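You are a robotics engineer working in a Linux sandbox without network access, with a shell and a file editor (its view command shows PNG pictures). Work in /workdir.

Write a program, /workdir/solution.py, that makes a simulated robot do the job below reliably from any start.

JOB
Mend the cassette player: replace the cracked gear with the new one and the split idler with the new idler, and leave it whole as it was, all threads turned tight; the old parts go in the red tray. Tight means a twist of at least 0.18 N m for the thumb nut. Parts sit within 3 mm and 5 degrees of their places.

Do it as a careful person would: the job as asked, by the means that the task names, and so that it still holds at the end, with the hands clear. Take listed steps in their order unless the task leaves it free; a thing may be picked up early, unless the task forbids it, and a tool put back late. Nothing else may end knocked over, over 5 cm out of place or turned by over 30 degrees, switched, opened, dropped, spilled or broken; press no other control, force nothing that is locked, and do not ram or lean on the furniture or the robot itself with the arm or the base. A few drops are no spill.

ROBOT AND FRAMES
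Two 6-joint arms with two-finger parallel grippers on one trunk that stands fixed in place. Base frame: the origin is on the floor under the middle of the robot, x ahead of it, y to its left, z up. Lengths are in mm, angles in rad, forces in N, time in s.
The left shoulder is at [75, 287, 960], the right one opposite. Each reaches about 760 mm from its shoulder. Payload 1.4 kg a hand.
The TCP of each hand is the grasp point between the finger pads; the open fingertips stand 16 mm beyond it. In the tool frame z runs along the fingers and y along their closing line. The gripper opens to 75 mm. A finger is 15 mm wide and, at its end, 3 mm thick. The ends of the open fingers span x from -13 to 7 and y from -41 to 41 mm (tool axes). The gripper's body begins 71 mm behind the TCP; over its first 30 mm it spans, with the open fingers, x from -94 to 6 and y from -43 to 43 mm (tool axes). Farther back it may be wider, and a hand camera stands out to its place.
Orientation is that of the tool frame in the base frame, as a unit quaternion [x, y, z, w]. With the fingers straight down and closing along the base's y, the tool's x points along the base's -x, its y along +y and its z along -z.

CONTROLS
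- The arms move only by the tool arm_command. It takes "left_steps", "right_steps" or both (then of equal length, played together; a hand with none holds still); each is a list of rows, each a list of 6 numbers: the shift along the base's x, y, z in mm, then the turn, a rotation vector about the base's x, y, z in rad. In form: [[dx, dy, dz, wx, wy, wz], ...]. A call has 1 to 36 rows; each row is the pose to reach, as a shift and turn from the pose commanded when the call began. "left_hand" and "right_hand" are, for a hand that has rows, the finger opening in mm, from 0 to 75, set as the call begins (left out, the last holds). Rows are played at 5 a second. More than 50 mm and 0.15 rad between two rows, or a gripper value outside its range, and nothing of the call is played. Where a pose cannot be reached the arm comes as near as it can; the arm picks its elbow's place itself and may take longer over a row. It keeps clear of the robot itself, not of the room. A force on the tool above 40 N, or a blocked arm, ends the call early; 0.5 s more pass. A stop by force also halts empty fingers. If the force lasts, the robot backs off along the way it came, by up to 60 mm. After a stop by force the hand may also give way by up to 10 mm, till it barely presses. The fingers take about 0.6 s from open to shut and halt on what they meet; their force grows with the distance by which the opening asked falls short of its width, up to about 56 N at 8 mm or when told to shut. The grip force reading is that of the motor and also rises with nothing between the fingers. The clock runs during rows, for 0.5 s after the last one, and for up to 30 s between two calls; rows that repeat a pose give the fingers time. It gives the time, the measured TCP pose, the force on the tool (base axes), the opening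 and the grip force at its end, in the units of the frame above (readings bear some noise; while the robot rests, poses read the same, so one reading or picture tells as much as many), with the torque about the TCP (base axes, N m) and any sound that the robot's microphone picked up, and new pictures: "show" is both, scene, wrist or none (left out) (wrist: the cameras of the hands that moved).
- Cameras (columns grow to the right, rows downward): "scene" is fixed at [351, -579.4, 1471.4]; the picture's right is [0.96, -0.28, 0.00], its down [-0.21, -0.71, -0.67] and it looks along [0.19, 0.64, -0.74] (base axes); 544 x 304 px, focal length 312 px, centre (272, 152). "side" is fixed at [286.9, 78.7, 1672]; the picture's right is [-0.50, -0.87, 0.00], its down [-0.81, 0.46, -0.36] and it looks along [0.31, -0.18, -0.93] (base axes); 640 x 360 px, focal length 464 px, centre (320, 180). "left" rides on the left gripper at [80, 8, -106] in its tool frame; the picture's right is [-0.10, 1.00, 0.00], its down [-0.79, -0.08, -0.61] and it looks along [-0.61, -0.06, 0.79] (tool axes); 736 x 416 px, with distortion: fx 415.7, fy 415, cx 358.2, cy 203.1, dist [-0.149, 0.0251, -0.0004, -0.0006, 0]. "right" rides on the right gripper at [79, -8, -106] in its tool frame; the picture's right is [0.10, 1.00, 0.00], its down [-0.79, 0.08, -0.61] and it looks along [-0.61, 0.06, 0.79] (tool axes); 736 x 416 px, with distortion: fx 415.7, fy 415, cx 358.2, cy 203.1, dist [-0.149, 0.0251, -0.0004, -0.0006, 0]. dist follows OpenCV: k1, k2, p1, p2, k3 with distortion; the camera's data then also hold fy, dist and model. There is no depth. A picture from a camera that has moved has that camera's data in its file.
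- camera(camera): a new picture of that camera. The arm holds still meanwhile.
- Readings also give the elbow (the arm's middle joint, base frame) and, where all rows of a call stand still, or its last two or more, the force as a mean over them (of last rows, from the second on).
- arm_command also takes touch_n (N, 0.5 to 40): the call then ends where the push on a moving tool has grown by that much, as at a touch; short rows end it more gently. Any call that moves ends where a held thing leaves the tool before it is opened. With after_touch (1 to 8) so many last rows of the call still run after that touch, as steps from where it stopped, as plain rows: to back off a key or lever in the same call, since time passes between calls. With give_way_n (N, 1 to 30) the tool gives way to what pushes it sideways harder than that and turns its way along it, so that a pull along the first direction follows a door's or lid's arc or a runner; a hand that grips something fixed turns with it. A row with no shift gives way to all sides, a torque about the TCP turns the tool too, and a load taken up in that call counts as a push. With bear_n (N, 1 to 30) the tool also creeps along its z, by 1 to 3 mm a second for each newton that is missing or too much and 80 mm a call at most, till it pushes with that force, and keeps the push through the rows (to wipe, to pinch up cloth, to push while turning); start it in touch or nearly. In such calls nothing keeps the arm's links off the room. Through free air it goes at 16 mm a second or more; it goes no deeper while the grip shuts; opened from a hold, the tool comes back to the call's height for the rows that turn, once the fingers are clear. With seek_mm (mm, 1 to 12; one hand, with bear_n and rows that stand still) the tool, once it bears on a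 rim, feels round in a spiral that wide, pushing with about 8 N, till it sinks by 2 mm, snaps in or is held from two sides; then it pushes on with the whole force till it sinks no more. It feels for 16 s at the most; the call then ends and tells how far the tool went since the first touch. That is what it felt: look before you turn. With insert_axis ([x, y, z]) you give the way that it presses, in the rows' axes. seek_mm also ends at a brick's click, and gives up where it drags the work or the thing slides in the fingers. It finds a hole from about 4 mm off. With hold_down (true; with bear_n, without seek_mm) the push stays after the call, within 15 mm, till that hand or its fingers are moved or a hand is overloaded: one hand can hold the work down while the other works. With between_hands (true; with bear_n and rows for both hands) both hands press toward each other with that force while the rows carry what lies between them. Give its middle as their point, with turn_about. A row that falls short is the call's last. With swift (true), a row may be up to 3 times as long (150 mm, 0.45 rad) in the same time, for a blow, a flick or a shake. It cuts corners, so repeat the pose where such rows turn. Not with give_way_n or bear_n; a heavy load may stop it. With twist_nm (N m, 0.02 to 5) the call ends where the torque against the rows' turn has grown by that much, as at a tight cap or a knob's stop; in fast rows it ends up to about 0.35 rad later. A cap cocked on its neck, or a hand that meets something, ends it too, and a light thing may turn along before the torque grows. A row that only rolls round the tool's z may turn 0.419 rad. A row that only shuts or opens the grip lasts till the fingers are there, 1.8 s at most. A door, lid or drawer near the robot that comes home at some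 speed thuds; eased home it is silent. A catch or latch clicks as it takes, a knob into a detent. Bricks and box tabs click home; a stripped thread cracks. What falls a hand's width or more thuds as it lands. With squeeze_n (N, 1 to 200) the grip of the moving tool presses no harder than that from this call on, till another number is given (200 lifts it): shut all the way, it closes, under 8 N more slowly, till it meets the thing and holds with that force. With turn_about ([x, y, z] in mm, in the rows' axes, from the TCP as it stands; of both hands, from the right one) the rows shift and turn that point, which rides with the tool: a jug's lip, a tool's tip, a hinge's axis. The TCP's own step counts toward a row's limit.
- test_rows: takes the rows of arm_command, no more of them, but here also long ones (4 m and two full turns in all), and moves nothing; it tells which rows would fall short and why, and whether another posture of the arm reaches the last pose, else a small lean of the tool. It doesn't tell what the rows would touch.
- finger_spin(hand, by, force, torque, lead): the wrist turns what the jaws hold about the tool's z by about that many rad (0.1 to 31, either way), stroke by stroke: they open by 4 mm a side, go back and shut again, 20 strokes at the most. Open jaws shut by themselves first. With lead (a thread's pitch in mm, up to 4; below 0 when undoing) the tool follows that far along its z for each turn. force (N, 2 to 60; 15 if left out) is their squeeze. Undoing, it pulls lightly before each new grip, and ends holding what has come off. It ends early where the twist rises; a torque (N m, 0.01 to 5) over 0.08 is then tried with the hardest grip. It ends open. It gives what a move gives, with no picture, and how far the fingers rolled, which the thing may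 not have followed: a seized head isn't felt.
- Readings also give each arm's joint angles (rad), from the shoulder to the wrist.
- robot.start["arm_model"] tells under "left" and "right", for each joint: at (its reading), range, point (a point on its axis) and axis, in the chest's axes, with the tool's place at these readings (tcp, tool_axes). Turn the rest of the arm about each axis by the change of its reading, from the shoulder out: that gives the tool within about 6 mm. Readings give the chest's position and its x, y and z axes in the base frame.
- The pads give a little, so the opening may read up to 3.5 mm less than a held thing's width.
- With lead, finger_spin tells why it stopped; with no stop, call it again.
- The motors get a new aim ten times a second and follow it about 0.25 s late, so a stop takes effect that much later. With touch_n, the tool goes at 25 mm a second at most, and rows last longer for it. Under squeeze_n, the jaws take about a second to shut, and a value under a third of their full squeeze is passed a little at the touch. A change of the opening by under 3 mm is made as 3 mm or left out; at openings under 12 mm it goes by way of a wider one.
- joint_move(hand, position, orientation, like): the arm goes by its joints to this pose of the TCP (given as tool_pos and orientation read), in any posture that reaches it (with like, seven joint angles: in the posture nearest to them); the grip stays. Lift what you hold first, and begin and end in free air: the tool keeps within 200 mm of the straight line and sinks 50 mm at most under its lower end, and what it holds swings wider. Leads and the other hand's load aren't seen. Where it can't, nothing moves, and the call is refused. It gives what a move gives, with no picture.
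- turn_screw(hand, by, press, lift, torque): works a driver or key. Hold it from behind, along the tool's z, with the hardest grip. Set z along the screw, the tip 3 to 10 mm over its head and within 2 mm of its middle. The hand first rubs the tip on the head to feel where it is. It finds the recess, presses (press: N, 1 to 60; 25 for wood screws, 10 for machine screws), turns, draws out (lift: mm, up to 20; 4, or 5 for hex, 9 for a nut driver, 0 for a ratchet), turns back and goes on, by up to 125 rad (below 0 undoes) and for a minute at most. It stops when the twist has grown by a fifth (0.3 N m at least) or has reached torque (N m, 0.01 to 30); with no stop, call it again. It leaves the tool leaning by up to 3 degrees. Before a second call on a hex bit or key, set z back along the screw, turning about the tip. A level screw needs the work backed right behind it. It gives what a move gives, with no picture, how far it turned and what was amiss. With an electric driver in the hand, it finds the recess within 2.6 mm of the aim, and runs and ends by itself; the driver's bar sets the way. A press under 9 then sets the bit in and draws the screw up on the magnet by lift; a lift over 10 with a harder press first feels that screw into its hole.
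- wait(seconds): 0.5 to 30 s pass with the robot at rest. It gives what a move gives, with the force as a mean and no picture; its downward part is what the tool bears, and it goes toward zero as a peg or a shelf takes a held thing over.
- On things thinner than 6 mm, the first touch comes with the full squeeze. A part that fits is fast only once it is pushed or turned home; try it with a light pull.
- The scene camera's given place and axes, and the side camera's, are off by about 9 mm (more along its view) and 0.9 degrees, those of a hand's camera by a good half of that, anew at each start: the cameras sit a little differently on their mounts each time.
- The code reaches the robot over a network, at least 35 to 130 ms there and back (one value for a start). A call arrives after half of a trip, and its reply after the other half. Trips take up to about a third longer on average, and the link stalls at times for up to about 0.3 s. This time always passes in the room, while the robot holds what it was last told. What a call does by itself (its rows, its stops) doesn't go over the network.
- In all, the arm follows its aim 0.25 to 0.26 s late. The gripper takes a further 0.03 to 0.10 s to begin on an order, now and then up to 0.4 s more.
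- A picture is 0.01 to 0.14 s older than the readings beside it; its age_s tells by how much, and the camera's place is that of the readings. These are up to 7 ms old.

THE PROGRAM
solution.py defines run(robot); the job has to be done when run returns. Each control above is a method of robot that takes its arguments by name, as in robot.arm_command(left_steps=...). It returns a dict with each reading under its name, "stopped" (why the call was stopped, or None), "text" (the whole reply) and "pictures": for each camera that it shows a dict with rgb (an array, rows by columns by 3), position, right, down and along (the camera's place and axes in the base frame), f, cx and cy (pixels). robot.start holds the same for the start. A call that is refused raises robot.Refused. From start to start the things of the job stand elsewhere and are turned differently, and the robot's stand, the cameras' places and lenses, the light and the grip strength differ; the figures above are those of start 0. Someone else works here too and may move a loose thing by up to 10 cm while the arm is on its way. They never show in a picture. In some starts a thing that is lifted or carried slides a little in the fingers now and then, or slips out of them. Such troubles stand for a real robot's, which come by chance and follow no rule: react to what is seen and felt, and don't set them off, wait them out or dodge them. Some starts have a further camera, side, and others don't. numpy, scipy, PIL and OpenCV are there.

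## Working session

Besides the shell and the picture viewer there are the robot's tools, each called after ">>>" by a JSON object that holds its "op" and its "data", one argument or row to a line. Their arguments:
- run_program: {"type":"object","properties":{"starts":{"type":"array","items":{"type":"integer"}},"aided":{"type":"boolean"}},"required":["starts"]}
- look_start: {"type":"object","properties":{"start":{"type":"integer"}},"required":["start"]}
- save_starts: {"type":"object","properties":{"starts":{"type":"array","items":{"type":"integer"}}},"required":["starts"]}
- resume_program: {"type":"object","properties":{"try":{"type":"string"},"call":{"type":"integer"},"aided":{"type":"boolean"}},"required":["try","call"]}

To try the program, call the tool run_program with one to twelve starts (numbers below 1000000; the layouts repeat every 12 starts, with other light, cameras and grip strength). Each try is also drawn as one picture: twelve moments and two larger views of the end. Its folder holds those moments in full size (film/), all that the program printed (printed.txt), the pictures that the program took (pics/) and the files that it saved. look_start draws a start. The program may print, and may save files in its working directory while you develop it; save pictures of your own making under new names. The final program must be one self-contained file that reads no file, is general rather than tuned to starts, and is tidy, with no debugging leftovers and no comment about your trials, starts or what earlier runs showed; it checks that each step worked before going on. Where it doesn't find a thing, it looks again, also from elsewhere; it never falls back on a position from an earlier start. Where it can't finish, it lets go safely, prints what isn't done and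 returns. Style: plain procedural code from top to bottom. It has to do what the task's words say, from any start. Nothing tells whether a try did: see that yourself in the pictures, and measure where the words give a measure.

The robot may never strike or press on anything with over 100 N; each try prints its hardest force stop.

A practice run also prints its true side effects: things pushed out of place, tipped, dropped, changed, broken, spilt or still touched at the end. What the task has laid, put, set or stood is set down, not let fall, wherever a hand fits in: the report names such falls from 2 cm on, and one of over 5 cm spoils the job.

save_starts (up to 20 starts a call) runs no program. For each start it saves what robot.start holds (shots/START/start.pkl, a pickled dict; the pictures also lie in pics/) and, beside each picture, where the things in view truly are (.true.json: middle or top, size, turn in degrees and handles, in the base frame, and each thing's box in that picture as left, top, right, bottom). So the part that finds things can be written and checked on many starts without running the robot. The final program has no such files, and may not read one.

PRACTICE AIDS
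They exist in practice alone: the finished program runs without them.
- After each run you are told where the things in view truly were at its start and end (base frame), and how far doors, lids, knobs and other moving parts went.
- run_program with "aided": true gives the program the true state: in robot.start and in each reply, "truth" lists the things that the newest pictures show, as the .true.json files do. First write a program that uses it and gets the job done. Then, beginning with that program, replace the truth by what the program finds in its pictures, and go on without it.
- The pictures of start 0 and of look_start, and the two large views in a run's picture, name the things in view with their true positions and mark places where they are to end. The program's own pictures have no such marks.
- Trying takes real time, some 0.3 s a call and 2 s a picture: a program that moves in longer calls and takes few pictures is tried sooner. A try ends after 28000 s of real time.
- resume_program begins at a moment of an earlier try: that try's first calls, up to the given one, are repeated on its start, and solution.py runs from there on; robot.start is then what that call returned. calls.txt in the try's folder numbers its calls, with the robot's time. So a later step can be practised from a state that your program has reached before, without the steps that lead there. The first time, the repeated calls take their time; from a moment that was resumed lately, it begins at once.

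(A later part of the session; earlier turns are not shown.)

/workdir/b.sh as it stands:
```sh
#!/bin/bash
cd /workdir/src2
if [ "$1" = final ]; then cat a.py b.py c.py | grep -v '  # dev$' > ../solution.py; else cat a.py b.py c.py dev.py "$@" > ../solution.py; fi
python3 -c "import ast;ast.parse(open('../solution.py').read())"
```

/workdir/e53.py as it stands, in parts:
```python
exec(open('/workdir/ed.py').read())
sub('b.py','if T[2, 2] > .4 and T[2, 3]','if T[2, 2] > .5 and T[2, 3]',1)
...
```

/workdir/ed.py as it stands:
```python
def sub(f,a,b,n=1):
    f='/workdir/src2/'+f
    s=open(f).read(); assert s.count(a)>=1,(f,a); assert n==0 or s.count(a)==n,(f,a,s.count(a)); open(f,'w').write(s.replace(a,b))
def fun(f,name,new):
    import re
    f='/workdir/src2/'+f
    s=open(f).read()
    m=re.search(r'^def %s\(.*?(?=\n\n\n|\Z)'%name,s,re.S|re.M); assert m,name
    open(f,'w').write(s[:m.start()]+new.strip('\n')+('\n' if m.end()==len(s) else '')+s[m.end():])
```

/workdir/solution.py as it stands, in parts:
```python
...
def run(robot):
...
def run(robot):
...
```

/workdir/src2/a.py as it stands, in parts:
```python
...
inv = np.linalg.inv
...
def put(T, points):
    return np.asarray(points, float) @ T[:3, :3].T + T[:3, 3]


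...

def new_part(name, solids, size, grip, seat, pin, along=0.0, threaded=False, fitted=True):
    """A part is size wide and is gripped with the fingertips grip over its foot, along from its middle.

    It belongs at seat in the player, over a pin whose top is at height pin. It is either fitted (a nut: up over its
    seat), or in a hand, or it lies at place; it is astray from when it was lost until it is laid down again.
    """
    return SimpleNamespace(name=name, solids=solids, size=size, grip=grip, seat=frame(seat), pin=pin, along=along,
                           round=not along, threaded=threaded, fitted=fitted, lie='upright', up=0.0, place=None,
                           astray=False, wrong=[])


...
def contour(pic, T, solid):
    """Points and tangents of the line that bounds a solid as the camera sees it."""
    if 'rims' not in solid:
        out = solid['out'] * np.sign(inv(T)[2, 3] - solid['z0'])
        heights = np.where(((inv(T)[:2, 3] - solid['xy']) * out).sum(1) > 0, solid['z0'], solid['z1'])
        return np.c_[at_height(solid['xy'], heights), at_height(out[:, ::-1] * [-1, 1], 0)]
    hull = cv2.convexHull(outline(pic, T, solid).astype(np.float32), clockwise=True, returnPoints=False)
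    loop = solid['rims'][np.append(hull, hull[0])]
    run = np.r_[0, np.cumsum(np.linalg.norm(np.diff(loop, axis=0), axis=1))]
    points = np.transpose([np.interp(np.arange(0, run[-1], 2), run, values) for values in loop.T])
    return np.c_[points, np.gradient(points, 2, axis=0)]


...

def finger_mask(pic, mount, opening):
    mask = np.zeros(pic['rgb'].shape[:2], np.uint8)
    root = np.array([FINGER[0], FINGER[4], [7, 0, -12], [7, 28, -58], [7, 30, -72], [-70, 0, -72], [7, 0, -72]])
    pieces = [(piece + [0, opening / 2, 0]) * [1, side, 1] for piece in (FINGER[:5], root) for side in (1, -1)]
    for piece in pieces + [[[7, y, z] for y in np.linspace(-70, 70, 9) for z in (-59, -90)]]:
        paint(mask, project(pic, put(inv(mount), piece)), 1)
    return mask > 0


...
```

```bash
cd /workdir && sed -n 330,645p src2/b.py
```

```text
    if quality > .45:
        arm.held = inv(tool_pose(arm)) @ T


def sits(arm, part):
    """Look whether the part sits on its pin or stud, and note how far up a nut is."""
    view = snap(arm)
    see_player(arm, view, part)
    seat = arm.player @ part.seat
    T, quality = fit_part(view, part, raised(seat, part.up), PINNED, (6, 14))
    x, y, up = (inv(seat) @ T)[:3, 3]
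    near = np.hypot(x, y) < 2 and -3 < up < 3 + THREAD * part.threaded
    part.fitted = quality > .5 and near and not a_hole_off(view, part, T)
    part.up = np.clip(up, 0, THREAD) if part.fitted and part.threaded else 0.0
    log('   sits', part.fitted, '%.2f up %.1f' % (quality, up))  # dev
    return part.fitted


# ---------------------------------------------------------------- calibration and the map of the table

def find_mount(arm):
    """Pose of the hand camera on the tool, from where it shows the open fingers; if unclear, over other ground."""
    for aside in np.array([0, 30, 30, 30, 30]) * np.sign(arm.points[0, 1]):
        play(arm, straight([0, aside, 0, 0, 0, 0], 3), 75)
        pic = play(arm, np.zeros((2, 6)), show='wrist')['pictures'][arm.side]
        axes = np.array([pic['right'], pic['down'], pic['along']]).T
        given = inv(frame(pic['position'], Rotation.from_matrix(axes).as_rotvec())) @ read_tool(arm)
        fits = [fit(pic, given @ frame(shift), lambda T: finger_edges(width(arm)), (5, 5, 7, .006, .006, .006), 20)
                for shift in product((-7, 0, 7), repeat=3)]
        T, quality, _ = max(fits, key=lambda f: f[1])
        log('mount %.2f' % quality, width(arm), gap(given, T)[:3])  # dev
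        if quality > .65:
            return inv(T)
    raise Trouble(f'the {arm.side} camera does not show the fingers')


def find_player(arm):
    """Pose of the player and its information matrix, searching from several places."""
    job = arm.job
    places = [np.array([480, y, TABLE + PLATE]) for y in (-40, 80, -140)]
    if job.player is not None:
        places.insert(0, put(job.player, [-35, 0, PLATE]))
    for turn in (0, .6, -.6):
        for place in places:
            view = look_at(arm, place, turn, .1, 330)
            for guess in spot_player(view, place):
                T, quality, information = fit_solids(view, player_solids(job), guess, ROUGHLY, 24)
                DEV.draw('find player %.2f' % quality)  # dev
                log('find player %.2f' % quality)  # dev
                if quality > .55:
                    return T, information
    raise Trouble('the cassette player was not found')


def place_player(job, T):
    job.player = level(T)
    for arm in job.arms:
        arm.player = job.player


def on_tool(arm, T):
    """Joint readings and the pose T as seen from the tool, which stay true when the calibration changes."""
    return joints(arm), inv(corrected(arm, joints(arm), arm.fix)) @ T


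def calibrate(arm, sightings):
    """Choose the arm's corrections so that all its sightings put the player in one place."""
    prior = np.repeat([.05, .05, 25, .03, 1.5, .01], 3)
    noise = np.diag(np.square([1, 1, .7, .003, .003, .003]))
    floor = np.diag(np.repeat([.01, 100], 3))
    roots = [np.linalg.cholesky(inv(inv(information + floor) + noise)).T for _, _, information in sightings]

    def misses(fix):
        errors = [gap(np.eye(4), inv(corrected(arm, q, fix) @ seen) @ arm.job.player) for q, seen, _ in sightings]
        return np.concatenate([root @ error for root, error in zip(roots, errors)] + [fix / prior])

    arm.fix = least_squares(misses, arm.fix, x_scale=prior, max_nfev=12).x
    DEV.res = np.linalg.norm(misses(arm.fix)[:-18].reshape(-1, 6), axis=1)  # dev


def survey(arm):
    """Calibrate the arm on views of the player from all round, then view its side of the table; gives the views."""
    job = arm.job
    T, information = find_player(arm)
    if job.player is None:
        place_player(job, T)
    sightings, views = [(*on_tool(arm, T), information)], []
    calibrate(arm, sightings)
    for turn, pitch, away in ((0, .4, 230), (.9, 0, 300), (1.5, 0, 220), (0, 0, 220), (-.9, 0, 300), (-1.5, 0, 220)):
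        view = look_at(arm, put(job.player, [-25, 0, 45]), turn, pitch, away)
        views.append((view, *on_tool(arm, view.cam)))
        T, quality, information = fit_solids(view, player_solids(job), job.player, ROUGHLY, 24)
        DEV.draw('survey %.2f' % quality)  # dev
        log('survey %.2f/%.0f' % (quality, np.linalg.norm(gap(job.player, T)[:3])))  # dev
        if quality > .45:
            sightings.append((*on_tool(arm, T), information))
            calibrate(arm, sightings)
    log('fix', DEV.res, np.degrees(arm.fix[:6]), arm.fix[6:9], np.degrees(arm.fix[9:12]))  # dev
    if len(sightings) < 5:
        raise Surprise('player')
    for view, q, cam in views:
        view.cam = corrected(arm, q, arm.fix) @ cam
    side = np.sign(arm.points[0, 1])
    return [view for view, _, _ in views] + [look_at(arm, np.array([470, y * side, TABLE]), turn * side, -.1, 380)
                                             for y, turn in ((200, 0), (330, 0), (330, .8), (330, -.8))]


def find_tray(job, name, arm=None):
    """Look for a tray where it was last seen, then all over the table; an arm that is given does all the looking."""
    places = [job.trays[name].pose[:2, 3]] if name in job.trays else []
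    for place in places + [(x, y) for y in (-300, -120, 120, 300) for x in (420, 560)]:
        target = np.array([*place, TABLE])
        views = [look_at(arm or nearest_arm(job, frame(target)), target, turn, -.1, 380) for turn in (0, .8, -.8)]
        if tray := spot_tray(views, name):
            return tray
    raise Trouble(f'the {name} tray was not found')


def map_table(job, views):
    """Note the trays, the near edge of the green mat, and everything else that lies about."""
    for name in TRAYS:
        job.trays[name] = spot_tray(views, name) or find_tray(job, name)
    rgb, points = mosaic(views, (450, 0, TABLE), (360, 600))
    green = coloured(rgb, 'green')
    pieces = [p for p in patches(green, points) if len(p) > 150 and box_distance(job.player, BODY, p).min() < 50]
    if not pieces:
        raise Trouble('no free place on the table was found')
    mat = np.vstack(pieces)
    job.mat = rectangle(mat)[0]
    log('mat', [len(p) for p in pieces], rectangle(mat)[1], job.mat[:2, 3])  # dev
    turn = (heading(job.mat) + np.pi / 4) % (np.pi / 2) - np.pi / 4
    job.inward = np.array([np.cos(turn), np.sin(turn)])
    job.edge = np.percentile(mat @ job.inward, .3)
    bare = (np.abs(hues(rgb)[..., :2]).max(-1) < .11) & (rgb.sum(-1) > np.median(rgb[green].sum(-1)))
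    clutter = np.vstack([patch for patch in patches(~green & ~bare, points) if len(patch) > 60])[::3]
    beyond = [box_distance(tray.pose, tray.box, clutter) - 35 for tray in job.trays.values()]
    beyond += [box_distance(job.player, BODY, clutter) - 50, inland(job, clutter) - 5]
    job.clutter = np.vstack([clutter[np.min(beyond, 0) > 0], [[1e4, 0]]])


def inland(job, points):
    return points[:, :2] @ job.inward - job.edge


def on_table(job, T):
    return inland(job, T[None, :3, 3])[0] > -35 and np.linalg.norm(T[:2, 3] - job.mat[:2, 3]) < 570


def elbow_room(job, points):
    """Distance from the trays and from the things that are no part of the job."""
    return np.min([cKDTree(job.clutter).query(points[:, :2])[0]]
                  + [box_distance(tray.pose, tray.box, points) for tray in job.trays.values()], 0)


def support(job, T):
    """Height of what a part would lie on there."""
    boxes = [(job.player, CASE, PLATE), (job.player, KEYS, 26)] + [(t.pose, t.box, 4) for t in job.trays.values()]
    return TABLE + next((height for pose, box, height in boxes if box_distance(pose, box, T[:2, 3])[0] < 0), 0)


def lies_flat(job, part):
    """Whether a loose part lies flat on the table or in a tray."""
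    return support(job, part.place) < TABLE + 10 and part.place[2, 3] < TABLE + 10 and part.place[2, 2] > .99


def room_at(job, part, points, tray=None):
    """Room that is left around a part if it is laid at each of the points, on the table or in a tray."""
    others = [p for p in other_parts(job, part) if not p.fitted]
    limits = [cKDTree(spine(p, p.place)[:, :2]).query(points)[0] - p.size / 2 for p in others]
    if tray:
        limits += [-box_distance(tray.pose, tray.box, points) - 8]
    else:
        limits += [elbow_room(job, points), box_distance(job.player, BODY, points), inland(job, points) + 5,
                   520 - np.linalg.norm(points - job.mat[:2, 3], axis=1)]
    return np.min(limits, 0) - part.size / 2


def table_grid(step):
    return np.mgrid[220:700:step, -600:600:step].reshape(2, -1).T.astype(float)


def free_spot(job, part, arms, tray=None):
    """A pose for the part, on the table or in a tray, with room around it and in easy reach of those arms."""
    spots = table_grid(6)
    far = np.array([np.linalg.norm(spots - shoulder(arm), axis=1) for arm in arms])
    effort = (np.maximum(0, far - 430) ** 2 / 200 + np.maximum(0, 300 - far) / 2).sum(0)
    effort += .05 * np.linalg.norm(spots - job.player[:2, 3], axis=1)
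    spots, effort = spots[far.max(0) < 640], effort[far.max(0) < 640]
    options = []
    for yaw in np.arange(0, np.pi, np.pi / 8) if part.along else [0]:
        ends = spine(part, frame(turn=[0, 0, yaw]))[::2, :2]
        room = np.min([room_at(job, part, spots + end, tray) for end in ends], 0)
        cost = effort * (.3 if tray else 1) + np.maximum(0, 35 - room) ** 2 / 15 + 30 * np.maximum(0, 7 - room)
        options.append((cost.min(), frame([*spots[cost.argmin()], TABLE + (4 if tray else 0)], [0, 0, yaw])))
        DEV.room[cost.min()] = room[cost.argmin()]  # dev
    DEV.spot(part, arms, *min(options, key=lambda option: option[0]))  # dev
    return min(options, key=lambda option: option[0])[1]


def work_place(job):
    """The nearest free pose of the player at which upright hands reach all its works."""
    def farthest(T):
        outer, inner = (T @ nut.seat for nut in job.nuts)
        return max(distance(job.right, outer), distance(job.right, T), min(distance(arm, inner) for arm in job.arms))

    def off_mat(T):
        return -inland(job, put(T, [[x, y, 0] for x in CASE[:2] for y in CASE[2:]])).min()

    def cost(T):
        move = gap(start, T)
        effort = np.linalg.norm(move[:2]) + 110 * abs(move[5])
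        return effort + 6 * max(0, farthest(T) - REACH) + 2.5 * max(0, off_mat(T) - 10)

    def room(T):
        return elbow_room(job, box_rim(T, BODY)).min()

    start = job.player
    if farthest(start) < REACH + 9:
        return start
    options = [frame([x, y, 0]) @ spun(start, turn)
               for x in range(-220, 30, 10) for y in range(-150, 60, 10) for turn in np.arange(-.9, .91, .1)]
    least = min(12, room(start) - 2)
    for T in sorted(options, key=cost):
        if off_mat(T) < 45 and room(T) > 12 and all(room(blend(start, T, share)) > least for share in (.3, .6)):
            log('work place', farthest(start), farthest(T), off_mat(T), room(T))  # dev
            return T
    return start


def look_alikes(job, part):
    """The tops of the other round things."""
    others = [p for p in other_parts(job, part) if not p.along]
    return [put(job.player, MOTOR)] + [spine(p, job.player @ p.seat if p.fitted else p.place)[0] for p in others]


def pick_out(job, views, part, centre):
    """Pose of a loose part near centre, or None.

    Other things and places that deceived thrice don't count, and what is partly hidden counts less.
    """
    def distinct(view, T):
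        if part.along:
            return np.median(box_distance(job.player, KEYS, spine(part, T))) > 10
        rays = np.array(look_alikes(job, part) + part.wrong[:-2]) - view.cam[:3, 3]
        aside = np.cross(rays / np.linalg.norm(rays, axis=1, keepdims=True), spine(part, T)[0] - view.cam[:3, 3])
        return np.linalg.norm(aside, axis=1).min() > 14

    def possible(view, poses):
        return [level(T, support(job, T)) for T in poses
                if on_table(job, T) and abs(support(job, T) - T[2, 3]) < 10 and distinct(view, T)]

    found = [(None, .58)]
    for view in views:
        for place in ([*centre[:2], TABLE + 2], [*centre[:2], TABLE + PLATE - 1]):
            fits = [fit_loose(view, part, T, (4, 4, 2, .004, .004, .05), (6, 14))
                    for T in possible(view, spot_part(view, part, place, 180))[:6]]
            found += [(T, quality * min(1, in_sight(view, part, T) + .15)) for T, quality in fits
                      if (shows_holes if part.along else distinct)(view, T)]
            if part.threaded:
                found += [(T, .62) for T in possible(view, spot_brass(view, job.player, place, 220))
                          if np.linalg.norm(job.clutter - T[:2, 3], axis=1).min() > 15]
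    log('pick out', part.name, [('%.2f' % q, T[:3, 3]) for T, q in sorted(found[1:], key=lambda f: -f[1])[:3]])  # dev
    return max(found, key=lambda f: f[1])[0]


def pick_leaning(job, views, part, centre, lowest):
    """Pose of a loose part, at any tilt, near centre and higher than lowest, that all the views agree on; or None."""
    if part.along:
        guesses = [T for view in views for up in (5, 20, 38, 50, 62)
                   for T in spot_part(view, part, [*centre[:2], TABLE + up], 90)[:2]]
    else:
        guesses = spot_leaning(views, part, centre)[:30]
    found = [(None, .62)]
    for T in guesses:
        qualities = []
        for view, spread in zip(views * 2, np.repeat([LEANING, np.divide(LEANING, 3)], len(views), 0)):
            T, quality = fit_part(view, part, T, spread, [10])
            qualities.append(quality)
        others = np.array(look_alikes(job, part) + part.wrong[:-2]) - spine(part, T).mean(0)
        if on_table(job, T) and T[2, 2] > .3 and T[2, 3] > lowest and np.linalg.norm(others, axis=1).min() > 10:
            found.append((T, np.mean(qualities[-len(views):])))
    log('perched', part.name, [('%.2f' % q, T[:3, 3], '%.0f' % np.degrees(np.arccos(T[2, 2]))) for T, q in sorted(found[1:], key=lambda f: -f[1])[:4]])  # dev
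    return max(found, key=lambda f: f[1])[0]


def finds(job, part, last):
    """Yield what each look for a loose part gives: first from close by on the player, then ever farther from last."""
    if box_distance(job.player, CASE, last)[0] < 0:
        arm, views, target = nearest_arm(job, frame([*last, 0])), [], np.array([*last, TABLE + 55])
        for turn in (0, 1.1, -1.1):
            views.append(look_at(arm, target, turn, 0, 220))
            see_player(arm, views[-1])
            views[-1].cam = job.player @ inv(arm.player) @ views[-1].cam
        yield pick_leaning(job, views, part, target, TABLE + PLATE - 3)
    for shift in ((0, 0), (-110, 0), (110, 0), (0, 200), (0, -200), (150, 200), (150, -200), (0, 400), (0, -400)):
        views, target = [], np.array([*(last + shift), TABLE])
        for turn in (0, .9, -.9):
            views.append(look_at(nearest_arm(job, frame(target)), target, turn, -.1, 340))
            yield pick_out(job, views[-1:], part, target)
        yield pick_leaning(job, views, part, target, TABLE - 5)


def search(job, part, last):
    """Pose of a loose part that is no longer at its last pose."""
    part.astray = True
    if part.threaded:
        shape_nut(part, 'upright')
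    for T in finds(job, part, last[:2, 3]):
        if T is not None:
            return T if np.cos(heading(T) - heading(last)) > 0 else spun(T, np.pi)
    raise Trouble(f'the {part.name} was not found')
```

```bash
cd /workdir && sed -n 1,330p src2/c.py
```

```text
# ---------------------------------------------------------------- taking, laying down and fitting parts

def holding(part, pitch, roll=0.0):
    """Pose of the tool that grips the part, in the part's frame."""
    tip = down([-part.along, 0, 5.4 * abs(np.sin(pitch))], 0, pitch)
    return frame([0, 0, part.grip], [roll, 0, 0]) @ tip @ frame([0, 0, -16])


def obstacles(arm, part):
    """Rows of x, y, top and radius of what the hand has to keep off."""
    job, player = arm.job, arm.player
    groups = [(put(player, [[*p.seat[:2, 3], p.pin]]), 6 if p.threaded else 2) for p in job.nuts + job.old + [job.reel]]
    groups += [(put(raised(player, 4), [MOTOR]), 14), (box_rim(player, BODY, 30), 2)]
    groups += [(box_rim(t.pose, t.box - 3 * np.sign(t.box), t.height), 4) for t in job.trays.values()]
    groups += [(spine(p, pose_of(arm, p)), p.size / 2) for p in other_parts(job, part)]
    groups += [(at_height(job.clutter, TABLE + 80), 3)]
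    return np.vstack([at_height(points, radius) for points, radius in groups])


def crowding(T, opening, around):
    """Above zero where the hand at pose T, taken as a set of balls, comes within 10 mm of an obstacle."""
    finger = [[4, 1.5, 15, 2], [-4, 1.5, 15, 2], [-12, 2, 5, 2], [4, 2.5, 5, 3], [-20, 2, -4, 3], [3, 4, -4, 4],
              [-30, 3, -15, 4], [0, 6, -20, 6], [-16, 5, -20, 6], [-46, 6, -28, 6], [-2, 12, -40, 10]]
    finger += [[-64, 9, -42, 8]] + [[x, y, -60, 11] for x in range(-84, 0, 20) for y in (6, 22)]
    finger = np.add(finger, [0, opening / 2, 0, 0])
    balls = np.vstack([finger, finger * [1, -1, 1, 1], [[85, 0, -100, 25], [-70, 0, -96, 25]]])
    points = put(T, balls[:, :3])[:, None]
    beside = np.linalg.norm(points[..., :2] - around[:, :2], axis=2) - around[:, 3]
    room = np.maximum(beside, points[..., 2] - around[:, 2] + 2) - balls[:, 3:]
    return max(0, 10 - room.min()) ** 2 / 8


def strain(arm, T):
    """How awkward it is for the arm to be at T and over it, and for the fingers to close on a slant."""
    cost = 100 * T[2, 1] ** 2
    for pose in (T, high(T)):
        q, miss = solve(arm, pose)
        cost += 3 * miss + 20 * max(0, .75 - q[2]) + 30 * max(0, abs(q[3]) - 1.4)
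        cost += 60 * max(0, abs(q[5]) - 1.8) + .15 * q[5] ** 2
    return cost


def spins(arm, part, place, hold, around, flip=0, turns=np.arange(-1.8, 1.81, .15)):
    """Cost and angle for each way to turn the hold about the part at place, best first; two unless it is round."""
    if not part.round:
        ways = [(0, 0), (flip, np.pi)]
    else:
        ways = [(0, bearing(arm, place) - heading(place @ hold) + np.pi + turn) for turn in turns]
    poses = [spun(place, angle) @ hold for _, angle in ways]
    return sorted((extra + strain(arm, T) + crowding(T, part.size + 12, around), angle)
                  for (extra, angle), T in zip(ways, poses))


def choose_hold(arm, part, goal, pitches):
    """The hold that suits both the part's place and its goal; the bar is kept the same way round if it can be."""
    around, place, options = obstacles(arm, part), pose_of(arm, part), []
    rolls = (-.5, -.25, 0, .25, .5) if part.along and abs(place[2, 1]) > .15 else [0]
    for pitch, roll in product(pitches, rolls):
        for cost, angle in spins(arm, part, place, holding(part, pitch, roll), around)[:1 if part.round else 2]:
            hold = frame(turn=[0, 0, angle]) @ holding(part, pitch, roll)
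            cost += spins(arm, part, goal, hold, around, 4)[0][0]
            options.append((cost + 10 * abs(pitch) + 400 * roll ** 4, hold))
    DEV.hold(arm, part, *min(options, key=lambda option: option[0]))  # dev
    return min(options, key=lambda option: option[0])[1]


def grip(arm, part, squeeze):
    fingers(arm, 0, squeeze_n=squeeze)
    if abs(width(arm) - part.size + 1) > 3:
        log('bad grip', part.name, where(arm))  # dev
        fingers(arm, np.clip(width(arm) + 6, part.size + 12, 75))
        raise Surprise('part')


def let_go(arm, part):
    relax(arm)
    arm.part = None
    fingers(arm, part.size + (17 if part.threaded else 12))


def lift_off(arm, part):
    climb = 12 + (part.pin - part.seat[2, 3] - part.up) * part.fitted
    part.place = tool_pose(arm) @ arm.held
    arm.part, part.fitted, part.up, part.wrong = part, False, 0.0, []
    glide(arm, raised(tool_pose(arm), climb), 4)
    rise(arm)


def slide_clear(arm, part, hold):
    """Press the shut fingers on a loose part that they can't get around, and slide it to where it has more room."""
    job = arm.job
    relax(arm)
    glide(arm, raised(part.place @ hold, 45), 10)
    part.place = see_part(snap(arm), part, part.place, LYING)
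    tray = next((t for t in job.trays.values() if box_distance(t.pose, t.box, part.place[:2, 3])[0] < 0), None)
    move = max((30 * np.array([np.cos(way), np.sin(way)]) for way in np.arange(8) * np.pi / 4),
               key=lambda move: room_at(job, part, spine(part, part.place)[:, :2] + move, tray).min())
    T = raised(part.place @ hold, part.solids[0]['z1'] - part.grip)
    fingers(arm, 0)
    settle(arm, raised(T, 12), 2)
    if touch_down(arm, T, 6):
        play(arm, straight([*move, 0, 0, 0, 0], 8))
    log('   slid', move)  # dev


def close_on(arm, part, hold):
    """Go down on a part and grip it, feeling for the table if it lies there; gives its pose."""
    place = pose_of(arm, part)
    settle(arm, raised(place @ hold, 14), 1.3)
    lying = place[2, 3] < TABLE + 14 and place[2, 2] > .99
    if lying:
        felt = touch_down(arm, raised(place @ hold, -part.grip), 10)
        floor = put(tool_pose(arm), FINGER[1:3] * [1, 0, 1])[:, 2].min() + FLEX
        log('   floor', felt, '%.1f %.1f' % (floor - place[2, 3], floor - TABLE), lead(arm)[:3])  # dev
        if not felt or floor > place[2, 3] + 7:
            raise Surprise('part')
        place = raised(place, floor - place[2, 3])
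        relax(arm, -3)
    if not lying or part.grip > 3:
        settle(arm, place @ hold, 1.3)
    grip(arm, part, 25)
    return place


def hover_over(arm, part, hold, height):
    """Look at a part from that far above the pose that grips it."""
    glide(arm, raised(pose_of(arm, part) @ hold, height), 15)
    if part.fitted:
        see_part(look(arm), part, pose_of(arm, part), FLAT, [6])
        return
    view = snap(arm)
    if part.threaded and height > 30:
        see_lie(view, part)
    part.place = see_part(view, part, part.place, LYING)
    if a_hole_off(view, part, part.place):
        raise Surprise('part')


def take(arm, part, goal, pitches):
    """Pick a part up, from its pin or from where it lies, with a hold that also suits the goal."""
    use(arm)
    for again in (False, True):
        planned, hold = pose_of(arm, part), choose_hold(arm, part, goal, pitches)
        travel(arm, high(planned @ hold), part.size + 14)
        hover_over(arm, part, hold, 40)
        if again or np.linalg.norm(gap(planned, pose_of(arm, part))[3:]) < .17:
            break
        log('   replan', gap(planned, pose_of(arm, part)) * DEG)  # dev
        rise(arm)
    hover_over(arm, part, hold, 20)
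    try:
        place = close_on(arm, part, hold)
    except Surprise:
        if not part.fitted and lies_flat(arm.job, part):
            slide_clear(arm, part, hold)
        raise
    view = look(arm) if part.fitted else snap(arm)
    place = pose_of(arm, part) if part.fitted else place
    try:
        arm.held = inv(tool_pose(arm)) @ see_part(view, part, place, FLAT)
    except Surprise:
        arm.held = inv(tool_pose(arm)) @ see_part(view, part, place, IN_HAND)
    log('   held', arm.held[:3, 3], where(arm))  # dev
    lift_off(arm, part)


def carry_over(arm, place, **choice):
    """Bring the held part high over place; gives place turned the way the part will come down."""
    hold = inv(arm.held)
    place = spun(place, spins(arm, arm.part, place, hold, obstacles(arm, arm.part), 4, **choice)[0][1])
    travel(arm, high(place @ hold))
    return place


def lay(arm, place, in_tray=False):
    """Set the held part down, by feel."""
    job, part = arm.job, arm.part
    place = carry_over(arm, place)
    view = snap(arm)
    see_held(arm, view)
    if in_tray and not red_under(past_load(arm, view), part, place):
        raise Surprise('tray')
    T = place @ inv(arm.held)
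    glide(arm, raised(T, 14), 15)
    settle(arm, raised(T, 10), 2.5)
    felt = touch_down(arm, T, 12)
    here = tool_pose(arm) @ arm.held
    log('lay', part.name, felt, gap(place, here)[:3], lead(arm)[:3], here[:3, 3])  # dev
    if not felt or here[2, 3] > place[2, 3] + 7:
        job.clutter = np.vstack([job.clutter, spine(part, place)[:, :2]])
        raise Surprise('tray' if in_tray else 'way')
    part.place, part.astray = level(here, here[2, 3]), False
    let_go(arm, part)
    rise(arm)


def thread_on(arm, depth, **choice):
    """Bring the held part down over its pin until it has slid on by depth.

    Where it catches, it is wiggled in light touch toward where the pin is seen, and then ever wider about that place.
    """
    part = arm.part
    seat = inv(arm.player) @ carry_over(arm, arm.player @ part.seat, **choice)
    mouth = raised(seat, part.pin - seat[2, 3])
    holes = [[-65, 0, 0], [65, 0, 0]] if part.along else [[0, 0, 0]]

    def aim(above, aside=(0, 0)):
        return arm.player @ frame([*aside, above]) @ mouth @ inv(arm.held)

    def offset():  # dev
        return (put(inv(arm.player) @ tool_pose(arm) @ arm.held, holes) - put(mouth, holes)).ravel()  # dev
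    for above, pace in ((22, 12), (8, 6)):
        glide(arm, aim(above), pace)
        see_held(arm, look(arm))
    settle(arm, aim(4), .6, 6, put(arm.held, holes))
    log('   hover', offset(), lead(arm)[:3], 'held', arm.held[:3, 3])  # dev
    aside = (0, 0)
    if DEV.miss: aside = DEV.miss; settle(arm, aim(4, aside), .6, 6, put(arm.held, holes))  # dev
    for attempt in range(24):
        if not touch_down(arm, aim(0, aside), depth):
            log('   on', offset(), lead(arm)[:3])  # dev
            return
        see_held(arm, look(arm))
        log('   CAUGHT', attempt, offset(), aside, lead(arm)[:3])  # dev
        if tool_pose(arm)[2, 3] > aim(-depth)[2, 3]:
            aside = .55 * np.sqrt(max(0, attempt - 2)) * np.array([np.cos(2.4 * attempt), np.sin(2.4 * attempt)])
            wiggle(arm, aim(0, aside))
    raise Trouble(f'the {part.name} would not go on')


def wiggle(arm, T):
    """Ease the push and move sideways toward T in small circles, which shake off the friction."""
    move = gap(tool_pose(arm), T)
    move[2] = -2.5 - lead(arm)[2]
    angles = np.linspace(0, 4 * np.pi, 12)
    circles = np.c_[np.cos(angles), np.sin(angles), np.zeros((12, 4))] * np.linspace(3.5, 0, 12)[:, None]
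    play(arm, move + circles)


def fit_on(arm):
    """Slide the held part home on its pin and look that it sits."""
    part = arm.part
    thread_on(arm, 6)
    touch_down(arm, raised(tool_pose(arm), -(inv(arm.player @ part.seat) @ tool_pose(arm) @ arm.held)[2, 3]), 6)
    log('   seated', (inv(arm.player @ part.seat) @ tool_pose(arm) @ arm.held)[:3, 3], lead(arm)[:3])  # dev
    part.fitted = True
    let_go(arm, part)
    part.place = arm.player @ part.seat
    glide(arm, raised(tool_pose(arm), 28), 6)
    if not sits(arm, part):
        raise Surprise('part')
    rise(arm)


# ---------------------------------------------------------------- thumb nuts

def on_nut(arm, nut, turn):
    """Tool pose that grips a nut on its stud, turned so against the arm's direction."""
    T = arm.player @ raised(nut.seat, nut.up)
    return frame(T[:3, 3], [0, 0, bearing(arm, T) + turn]) @ holding(nut, 0)


def stroke(arm, nut):
    """Least and greatest turn of the hand on a nut; both to one side if the arm would be stretched in between."""
    least = next((turn for turn in (0, .6, .9, 1.2) if solve(arm, raised(on_nut(arm, nut, turn), 25))[1] < 1), 1.4)
    log('stroke', least)  # dev
    return (least, 2.05) if least else (-1.5, 1.5)


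def swing(arm, nut, to, lift=0.0, **options):
    """Turn the hand about the nut's axis, to that angle against the arm's direction."""
    T, tool = pose_of(arm, nut), tool_pose(arm)
    by = to - ((heading(tool) - bearing(arm, T)) % (2 * np.pi) - np.pi)
    shares = np.linspace(0, 1, int(abs(by) / .125) + 2)
    return sweep(arm, [frame(T[:3, 3] + [0, 0, lift * s], [0, 0, by * s]) @ frame(-T[:3, 3]) @ tool for s in shares],
                 **options)


def reach_nut(arm, nut, turn):
    use(arm)
    travel(arm, high(on_nut(arm, nut, turn)), nut.size + 17)
    glide(arm, raised(on_nut(arm, nut, turn), 30), 15)
    look(arm)
    settle(arm, raised(on_nut(arm, nut, turn), 13), 2)


def grip_nut(arm, nut, turn):
    """Grip a nut on its stud; with all force if it is nearly down, which is what this gives."""
    nut.place = pose_of(arm, nut)
    if not sits(arm, nut):
        raise Surprise('part')
    settle(arm, on_nut(arm, nut, turn), 1.3)
    low = nut.up < LOW
    grip(arm, nut, FULL if low else 28)
    return low


def unscrew(arm, nut):
    """Undo a nut with a light pull until it comes along, and lift it off."""
    least, most = stroke(arm, nut)
    reach_nut(arm, nut, most)
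    for _ in np.arange(0, 75, most - least):
        swing(arm, nut, least)
        grip_nut(arm, nut, least)
        start = tool_pose(arm)
        arm.held = inv(start) @ pose_of(arm, nut)
        swing(arm, nut, most, 8)
        log('   undo rise %.1f' % (tool_pose(arm)[2, 3] - start[2, 3]), where(arm), DEV.nut(arm, nut))  # dev
        if nut.up > THREAD / 2 and tool_pose(arm)[2, 3] - start[2, 3] > 2.5:
            play(arm, straight([0, 0, 6, 0, 0, 0], 2))
            if tool_pose(arm)[2, 3] - start[2, 3] > 6:
                lift_off(arm, nut)
                return
        let_go(arm, nut)
    raise Trouble(f'the {nut.name} would not come off')


def start_thread(arm):
    """Set the held nut on its stud and give it a first turn under a light push."""
    nut = arm.part
    least, most = stroke(arm, nut)
    thread_on(arm, 2.5, turns=[most])
    touch_down(arm, tool_pose(arm), 6)
    log('   nut on', (inv(arm.player @ nut.seat) @ tool_pose(arm) @ arm.held)[:3, 3], lead(arm)[:3])  # dev
    nut.fitted, nut.up = True, THREAD
    swing(arm, nut, least)
    let_go(arm, nut)
    rise(arm)
```

```bash
cd /workdir && sed -n 330,650p src2/c.py
```

```text
    rise(arm)


def do_up(arm, nut):
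    """Run a nut down until it has twice withstood the tightening twist; False if it doesn't go down."""
    least, most = stroke(arm, nut)
    reach_nut(arm, nut, most)
    stops = 0
    for turned in np.arange(0, 84, most - least):
        low = grip_nut(arm, nut, most)
        reply = swing(arm, nut, least, -4 if nut.up > THREAD - 1 else -.5, twist_nm=TIGHT if low else .16)
        log('   do up', turned, 'up %.1f' % nut.up, bool(reply['stopped']), where(arm), DEV.nut(arm, nut))  # dev
        stops = stops + 1 if low and reply['stopped'] else 0
        let_go(arm, nut)
        if stops == 2 or nut.up > THREAD + 2 - .1 * turned:
            break
        swing(arm, nut, most)
    rise(arm)
    return stops == 2


def tipping(centre, yaw, pitch):
    """Tool pose with the fingertips on the table, on both sides of a nut."""
    return down([centre[0] + 4 * np.cos(yaw), centre[1] + 4 * np.sin(yaw), TABLE + 15], yaw, pitch)


def tipping_place(job, nut):
    """The arm, the spot on the table and the direction that leave the hand most room to tip a nut over."""
    spots, options = table_grid(30), []
    for arm in holders(job, nut) or job.arms:
        around = obstacles(arm, nut)
        near = np.linalg.norm(spots - shoulder(arm), axis=1) < 470
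        for spot in spots[near & (room_at(job, nut, spots) > 15)]:
            for yaw in np.arange(12) * np.pi / 6:
                poses = [tipping(spot, yaw, pitch) for pitch in TIPPING]
                cost = sum(crowding(T, 55, around) for T in poses) + .02 * np.linalg.norm(spot - nut.place[:2, 3])
                if cost < 60:
                    options.append((cost + sum(strain(arm, T) for T in poses), arm, spot, yaw))
    if not options:
        raise Trouble(f'there is no room to turn the {nut.name} over')
    log('tipping', len(options), [(o[0], o[1].side, o[2], o[3]) for o in [min(options, key=lambda option: option[0])]])  # dev
    return min(options, key=lambda option: option[0])[1:]


def tilt_to(arm, T):
    sweep(arm, [blend(tool_pose(arm), T, share) for share in np.linspace(0, 1, 15)])


def turn_over(job, nut):
    """Right a loose nut by quarter turns: from neck up onto its edge, and from its edge onto its neck."""
    arm, spot, yaw = tipping_place(job, nut)
    place = frame([*spot, TABLE], [0, 0, yaw])
    fetch(arm, nut, place)
    lay(arm, place)
    back, forth = TIPPING
    travel(arm, high(tipping(spot, yaw, back)), 42)
    for hover in (45, 25):
        glide(arm, raised(tipping(nut.place[:2, 3], yaw, back), hover), 15)
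        nut.place = see_part(snap(arm), nut, nut.place, LYING)
    centre = nut.place[:2, 3]
    for height in (5, 12.6) if nut.lie == 'neck up' else [12.6]:
        T = tipping(centre, yaw, back)
        settle(arm, raised(T, 12), 1.3)
        touch_down(arm, T, 10)
        relax(arm, -3)
        grip(arm, nut, 25)
        log('   tip grip', gap(T, tool_pose(arm)) * DEG, DEV.see(arm, nut))  # dev
        held = put(inv(tool_pose(arm)), [*centre, tool_pose(arm)[2, 3] - 15 + height])
        glide(arm, raised(T, 25), 8)
        T = tipping(centre, yaw, forth)
        tilt_to(arm, raised(T, 25))
        settle(arm, raised(T, 12), 2.5)
        touch_down(arm, T, 10)
        log('   tip down', gap(T, tool_pose(arm)) * DEG, DEV.see(arm, nut))  # dev
        let_go(arm, nut)
        log('   tip open', gap(T, tool_pose(arm)) * DEG, DEV.see(arm, nut))  # dev
        centre = put(tool_pose(arm), held)[:2]
        glide(arm, raised(tool_pose(arm), 12), 6)
        tilt_to(arm, raised(tipping(centre, yaw, back), 12))
    rise(arm)
    shape_nut(nut, 'upright').place = frame([*centre, TABLE])


# ---------------------------------------------------------------- the steps of the job

def shift_player(job, target):
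    """Take the closed player by its bridge bar and move it to target, just off the table and with reach to spare."""
    def hold(yaw, pitch):
        return down([-33, 0, 50], yaw, pitch) @ frame([0, 0, -16])

    def cost(arm, yaw, pitch):
        poses = [blend(job.player, target, share) @ hold(yaw, pitch) for share in (0, .5, 1, 1 + 40 / away)]
        return sum(reach_cost(arm, raised(T, up)) for T in poses for up in (0, 60)) + 6 * abs(pitch)

    away = apart(job.player, target)
    if away < 15:
        return
    ways = [(arm, yaw, pitch) for arm in job.arms for yaw in (0, np.pi) for pitch in np.arange(-.1, .55, .1)]
    arm, yaw, pitch = min(ways, key=lambda way: cost(*way))
    log('shift', arm.side, yaw, pitch, cost(arm, yaw, pitch), gap(job.player, target) * DEG)  # dev
    use(arm)
    travel(arm, high(arm.player @ hold(yaw, pitch)), 40)
    for hover, pace, lower in ((38, 15, 28), (8, 8, 0)):
        glide(arm, raised(arm.player @ hold(yaw, pitch), hover), pace)
        look(arm)
        settle(arm, raised(arm.player @ hold(yaw, pitch), lower), 1.5)
    grip(arm, job.bar, 45)
    held, floor = inv(tool_pose(arm)) @ arm.player, tool_pose(arm)[2, 3]
    for step in range(14):
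        for _ in range(10):
            if tool_pose(arm)[2, 3] < floor + 4 and lead(arm)[2] < 45:
                play(arm, [[0, 0, 5, 0, 0, 0]])
        view = snap(arm)
        arm.player = tool_pose(arm) @ held
        see_player(arm, view)
        job.player, held = level(arm.player), inv(tool_pose(arm)) @ arm.player
        log('  drag', gap(arm.player, target) * DEG, 'lead', lead(arm) * DEG, 'up %.1f q2 %.2f' % (tool_pose(arm)[2, 3] - floor, joints(arm)[2]), DEV.player())  # dev
        if apart(job.player, target) < 7 + step:
            break
        move = gap(job.player, target)
        share = 1 / max(1, np.linalg.norm(move[:2]) / (45 - .8 * min(35, np.linalg.norm(lead(arm)[:2]))),
                        abs(move[5]) / .25)
        sweep(arm, [blend(job.player, target, s) @ inv(job.player) @ tool_pose(arm) for s in np.linspace(0, share, 9)])
    relax(arm)
    log('  down %.1f' % (tool_pose(arm)[2, 3] - floor), lead(arm) * DEG, DEV.player())  # dev
    fingers(arm, 40)
    rise(arm)
    look(arm)
    place_player(job, arm.player)


def arm_for(job, part, other):
    """The arm that holds the part, or else the one that best reaches both its seat and that other pose."""
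    seat = job.player @ part.seat
    able = holders(job, part) or [arm for arm in job.arms if distance(arm, seat) < (480 if part.threaded else 520)]
    return min(able or [nearest_arm(job, seat)], key=lambda arm: max(distance(arm, seat), distance(arm, other)))


def fetch(arm, part, goal, upright=False):
    """Get the part into this hand; if it is too far off, the other hand first lays it within reach."""
    if arm.part is part:
        return
    job, pitches = arm.job, np.arange(0 if pose_of(arm, part)[2, 2] > .9 else -.6, .65, .1)
    helper = nearest_arm(job, pose_of(arm, part))
    if distance(arm, pose_of(arm, part)) > (490 if upright else 545) and (helper is not arm or upright):
        spot = free_spot(job, part, [helper, arm])
        take(helper, part, spot, pitches)
        lay(helper, spot)
    take(arm, part, goal, [0] if upright else pitches)


def prepare(job, _):
    """Calibrate both arms and find everything."""
    job.player = None
    for arm in job.arms:
        arm.mount = find_mount(arm)
    views = survey(job.right) + survey(job.left)
    job.start = job.player
    map_table(job, views)
    tray = job.trays['blue'].pose
    for part in job.new:
        part.place = pick_out(job, views[-4:], part, tray[:3, 3])
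        if part.place is None:
            part.place = search(job, part, tray)


def park(job, part):
    """Take a part off the player and lay it on the table."""
    if all(nut.fitted and nut.up < LOW for nut in job.nuts):
        shift_player(job, work_place(job))
    arm = arm_for(job, part, job.player @ part.seat if part.fitted else part.place)
    spot = free_spot(job, part, [arm])
    if part.threaded and part.fitted:
        unscrew(arm, part)
    elif part.fitted or arm.part or not lies_flat(job, part):
        fetch(arm, part, spot)
    if arm.part:
        lay(arm, spot)


def scrap(job, part):
    """Lay an old part in the red tray."""
    tray = job.trays['red']
    arm, = holders(job, part) or [nearest_arm(job, tray.pose)]
    spot = free_spot(job, part, [arm], tray)
    fetch(arm, part, spot)
    lay(arm, spot, in_tray=True)


def mount(job, part):
    """Put a part in its place in the player, and tighten it if it is a nut."""
    if not part.fitted and not lies_flat(job, part):
        park(job, part)
    if part.lie != 'upright':
        turn_over(job, part)
    seat = job.player @ part.seat
    arm = arm_for(job, part, seat if part.fitted else part.place)
    if not part.fitted:
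        fetch(arm, part, seat, upright=part.threaded)
        if part.threaded:
            start_thread(arm)
        else:
            fit_on(arm)
    if part.threaded and not do_up(arm, part):
        unscrew(arm, part)
        raise Surprise('way')


def check_scrap(job, part):
    """Look that an old part lies in the red tray, and lay it there again if it doesn't."""
    view = look_at(nearest_arm(job, part.place), part.place[:3, 3], 0, -.1, 240)
    part.place = see_part(view, part, part.place, LYING)
    rgb, seen, _ = top_view(view, part.place[:3, 3], (part.size / 2 + 15,) * 2, 2.0)
    tray = job.trays['red']
    log('check', part.name, coloured(rgb, 'red')[seen].sum() / seen.sum(), box_distance(tray.pose, tray.box, part.place[:2, 3]))  # dev
    if coloured(rgb, 'red')[seen].sum() < .3 * seen.sum() or box_distance(tray.pose, tray.box, part.place[:2, 3]) > 0:
        job.trays['red'] = find_tray(job, 'red')
        scrap(job, part)
        raise Surprise('way')


def put_back(job, _):
    """Move the player back to about where it stood, if that place is still free."""
    away = apart(job.player, job.start)
    target = blend(job.start, job.player, 22 / max(away, 22))
    if away > 40 and elbow_room(job, box_rim(target, BODY)).min() > -5:
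        shift_player(job, target)


def free_hand(arm):
    """Stop pushing, let go of anything but a loose part, and go straight up."""
    if arm.part and (arm.part.fitted or width(arm) < arm.part.size - 6):
        arm.part.place, arm.part = tool_pose(arm) @ arm.held, None
    relax(arm)
    if arm.shut and not arm.part and width(arm) > 3:
        fingers(arm, min(75, width(arm) + 14))
    rise(arm)


def recover(job, part, what):
    """After a surprise, free the hand and find again what was not as expected."""
    arm = job.busy
    log('SURPRISE', what, where(arm) if arm.player is not None else '', DEV.truth(part))  # dev
    free_hand(arm)
    if job.start is None or what == 'lie':
        return
    if what == 'tray':
        job.trays['red'] = find_tray(job, 'red', arm)
    elif what == 'player' or part is None:
        place_player(job, find_player(arm)[0])
    elif not arm.part:
        last, seat = pose_of(arm, part), job.player @ part.seat
        taken = any(p.fitted and np.allclose(p.seat, part.seat) for p in other_parts(job, part))
        if not taken and np.linalg.norm(last[:2, 3] - seat[:2, 3]) < 30:
            part.place = last
            look_at(nearest_arm(job, seat), seat[:3, 3], 0, 0, 190)
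            if sits(job.busy, part):
                return
        part.fitted = False
        part.place = search(job, part, last)


def persist(job, step, part):
    """Do a step, and after each surprise recover and do it again."""
    what = None
    for _ in range(14):
        try:
            if what:
                recover(job, part, what)
            return step(job, part)
        except Surprise as surprise:
            what = surprise.args[0]
    raise Trouble(f'the {what} was again and again not as expected')


def withdraw(job):
    """Set down whatever is still held and take both hands away."""
    for attempt in range(8):
        try:
            arm = job.busy
            free_hand(arm)
            if arm.part and attempt < 5:
                lay(arm, free_spot(job, arm.part, [arm]))
            for arm in job.arms:
                home(arm)
            return
        except Surprise:
            continue


def new_job(robot):
    job = SimpleNamespace(robot=robot, reply=robot.start, player=None, start=None, trays={})
    DEV.job = job  # dev
    job.left, job.right = job.arms = [new_arm(job, side) for side in ('left', 'right')]
    job.busy = job.right
    describe_player(job)
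    return job


def run(robot):
    job = new_job(robot)
    steps = [('find the things', prepare, None)]
    steps += [(f'take off the {part.name}', park, part) for part in job.nuts + [job.bar, job.reel]]
    for old, new in zip(job.old, job.new):
        steps += [(f'put the {old.name} in the red tray', scrap, old), (f'fit the {new.name}', mount, new)]
    steps += [(f'put back the {part.name}', mount, part) for part in [job.reel, job.bar]]
    steps += [(f'screw the {nut.name} on tight', mount, nut) for nut in job.nuts]
    steps += [(f'check the {part.name} in the red tray', check_scrap, part) for part in job.old]
    steps += [('move the player back', put_back, None)]
    for index, (_, step, part) in enumerate(steps):
        try:
            persist(job, step, part)
        except Trouble as trouble:
            print(f'Stopped: {trouble}. Not done:', '; '.join(text for text, _, _ in steps[index:]) + '.')
            break
    withdraw(job)
```

```bash
cd /workdir && cat > /tmp/e.py <<'EOF'
exec(open('/workdir/ed.py').read())
sub('a.py', "def new_part(name, solids, size, grip, seat, pin,", "def new_part(name, solids, size, tips, seat, pin,", 1)
sub('a.py', "is gripped with the fingertips grip over its foot, along from its middle.", "is gripped with the fingertips at height tips, along from its middle.", 1)
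sub('a.py', "size=size, grip=grip, seat", "size=size, grip=tips, seat", 1)
sub('a.py', "    run = np.r_[0, np.cumsum(", "    arc = np.r_[0, np.cumsum(", 1)
sub('a.py', "np.interp(np.arange(0, run[-1], 2), run, values)", "np.interp(np.arange(0, arc[-1], 2), arc, values)", 1)
sub('a.py', "def finger_mask(pic, mount, opening):", "def finger_mask(pic, camera, opening):", 1)
sub('a.py', "put(inv(mount), piece)", "put(inv(camera), piece)", 1)
EOF
python3 /tmp/e.py; diff -r src2 src2_bak063; ./b.sh final; grep -n "DEV\|open(\|pickle\|truth\|# dev\|log(" solution.py; awk 'length>120' solution.py; wc solution.py; python3 -m pyflakes solution.py 2>&1 | head; ls; cat resume.txt 2>/dev/null
```

```text
diff -r src2/a.py src2_bak063/a.py
166,167c166,167
< def new_part(name, solids, size, tips, seat, pin, along=0.0, threaded=False, fitted=True):
<     """A part is size wide and is gripped with the fingertips at height tips, along from its middle.
---
> def new_part(name, solids, size, grip, seat, pin, along=0.0, threaded=False, fitted=True):
>     """A part is size wide and is gripped with the fingertips grip over its foot, along from its middle.
172c172
<     return SimpleNamespace(name=name, solids=solids, size=size, grip=tips, seat=frame(seat), pin=pin, along=along,
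---
>     return SimpleNamespace(name=name, solids=solids, size=size, grip=grip, seat=frame(seat), pin=pin, along=along,
260,261c260,261
<     arc = np.r_[0, np.cumsum(np.linalg.norm(np.diff(loop, axis=0), axis=1))]
<     points = np.transpose([np.interp(np.arange(0, arc[-1], 2), arc, values) for values in loop.T])
---
>     run = np.r_[0, np.cumsum(np.linalg.norm(np.diff(loop, axis=0), axis=1))]
>     points = np.transpose([np.interp(np.arange(0, run[-1], 2), run, values) for values in loop.T])
381c381
< def finger_mask(pic, camera, opening):
---
> def finger_mask(pic, mount, opening):
386c386
<         paint(mask, project(pic, put(inv(camera), piece)), 1)
---
>         paint(mask, project(pic, put(inv(mount), piece)), 1)
415:    return np.stack([(r - g) / total, (b - (r + g) / 2) / total, .15 * np.log(total)], -1)
479:    smooth = cv2.GaussianBlur(np.log(rgb + np.float32(25)), (0, 0), blur)
 1799 10779 79674 solution.py
python3.13: No module named pyflakes
b.sh
ba0.pkl
ba0.py
brass.pkl
build.sh
dims.py
dr.sh
drop.txt
e1.py
e2.py
e3.py
e50.py
e51.py
e52.py
e53.py
ed.py
explore_head.py
final_048.py
final_061.py
fing.py
fing2.py
kin.py
kk.py
kk2.py
km.py
lay.py
lean.pkl
m103.py
mont.py
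mos.py
off.py
pics
pm.pkl
pm.py
resume.txt
runs
shots
sl.sh
solution.py
spot.pkl
src
src2
src2_bak030
src2_bak036
src2_bak048
src2_bak059
src2_bak063
src_old1
start0
sumr.sh
t1.py
t2.py
t213.py
t3.py
t4.py
t5.py
t6.py
t7.py
t8.py
t_bar.py
t_bar2.py
t_brass.py
t_brass2.py
t_brass3.py
t_find.py
t_flip.py
t_lean.py
t_lean2.py
t_lean3.py
t_map.py
t_mount.py
t_spot.py
t_spot2.py
tmp1.py
tmp2.py
tmp3.py
tmp4.py
tmp5.py
tmp6.py
tperch.py
tprep.py
uptest.py
v
v.png
vis.py
zoom.py
/workdir/runs/059_start259/rk185.pkl
```

```bash
cd /workdir && cat runs/063_start316/log.txt | grep -n "SURPRISE\|LEFT\|find\|pick out\|perched\|lay \|said" | head -50; cat sumr.sh
```

```text
4:  10 #1 find player 0.75
12:  47 #8 find player 0.74
45:  79 #36 pick out new gear [('0.84', array([503. , 169.8, 744.8])), ('0.83', array([502.8, 174.1, 746.3])), ('0.83', array([503.8, 172.4, 744.2]))]
54:  79 #44 pick out new idler [('0.78', array([549.7, 246.5, 742.3])), ('0.77', array([549.3, 246.6, 743. ])), ('0.77', array([549. , 249.5, 742.9]))]
125: 339 #77 SURPRISE part tip [ 67.6  -0.6 114.9] ax [-0.6  0.3] yaw -169 q2 1.48 q5 -1.40 w 0.0 F [-3.0, -0.4, -1.7] Mz -0.06 lead [0. 0. 0. 0. 0. 0.] []
137: 367 #82 SURPRISE way tip [56.3 22.7 76.4] ax [-2.3  4.7] yaw 110 q2 1.28 q5 -0.08 w 0.0 F [-1.2, 0.1, -1.2] Mz -0.03 lead [0. 0. 0. 0. 0. 0.] []
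149: 394 #87 SURPRISE way tip [58.6 19.  75. ] ax [-1.6  3.8] yaw 94 q2 1.29 q5 0.17 w 6.5 F [-8.2, -2.6, -0.1] Mz -0.1 lead [0. 0. 0. 0. 0. 0.] []
161: 419 #92 SURPRISE way tip [53.5 20.8 77.9] ax [-3.3  4.5] yaw 112 q2 1.29 q5 -0.12 w 0.0 F [9.3, 2.8, -1.3] Mz 0.05 lead [0. 0. 0. 0. 0. 0.] []
174: 462 #98 lay outer thumb nut True [-0.1 -0.3 -2.1] [  4.7   3.6 -12.4] [ 447.9 -276.3  737.9]
233: 722 #126 lay inner thumb nut True [-1.2  0.3 -3.6] [  8.7   3.8 -13.8] [ 446.8 -335.7  736.4]
246: 756 #133 lay bridge bar True [ 2.1 -1.2 -3.9] [  2.    5.  -13.9] [ 492.1 -445.2  736.1]
259: 792 #140 lay reel wheel True [-0.5  0.4 -1.9] [  6.5   2.2 -12.9] [ 453.5 -497.6  738.1]
273: 827 #147 lay cracked gear True [-0.  -0.1 -2.4] [  6.5   3.4 -11.7] [ 556.  -312.1  741.6]
285: 874 #151 lay new gear True [ 0.5 -0.5 -1.8] [ -0.9   1.8 -13.6] [436.5  65.5 738.2]
318: 960 #167 lay split idler True [ 0.6  0.1 -1.9] [  5.1   1.5 -13.8] [ 610.6 -293.9  742.1]
330:1005 #171 lay new idler True [ 1.1 -1.2 -1.5] [ -2.    1.1 -13.6] [437.1  64.8 738.5]
#!/bin/bash
for d in $(ls -d /workdir/runs/$1_start* | sort -t t -k3 -n); do echo "--- $(basename $d) $(head -c 70 $d/printed.txt | head -1)"; awk '/=== step/{st=$5} /CAUGHT/{c[st]++} /SURPRISE/{s=s" ["$1" "$2" s"st" "$4"]"} /left the tool/{s=s" [LEFT s"st"]"} /REFUSED/{s=s" [REF]"} /BIG LEAD/{s=s" [LEAD]"} /SETTLE/{s=s" [SETTLE s"st"]"} /   slid/{s=s" [SLID]"} / floor /{if($5>2.5||$5<-2.5)s=s" [floor s"st" "$5"]"} / stroke /{if($4>0)s=s" [stroke "$4"]"} END{for(k in c)s=s" caught s"k":"c[k]; print s}' $d/log.txt | cut -c1-400; done
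```

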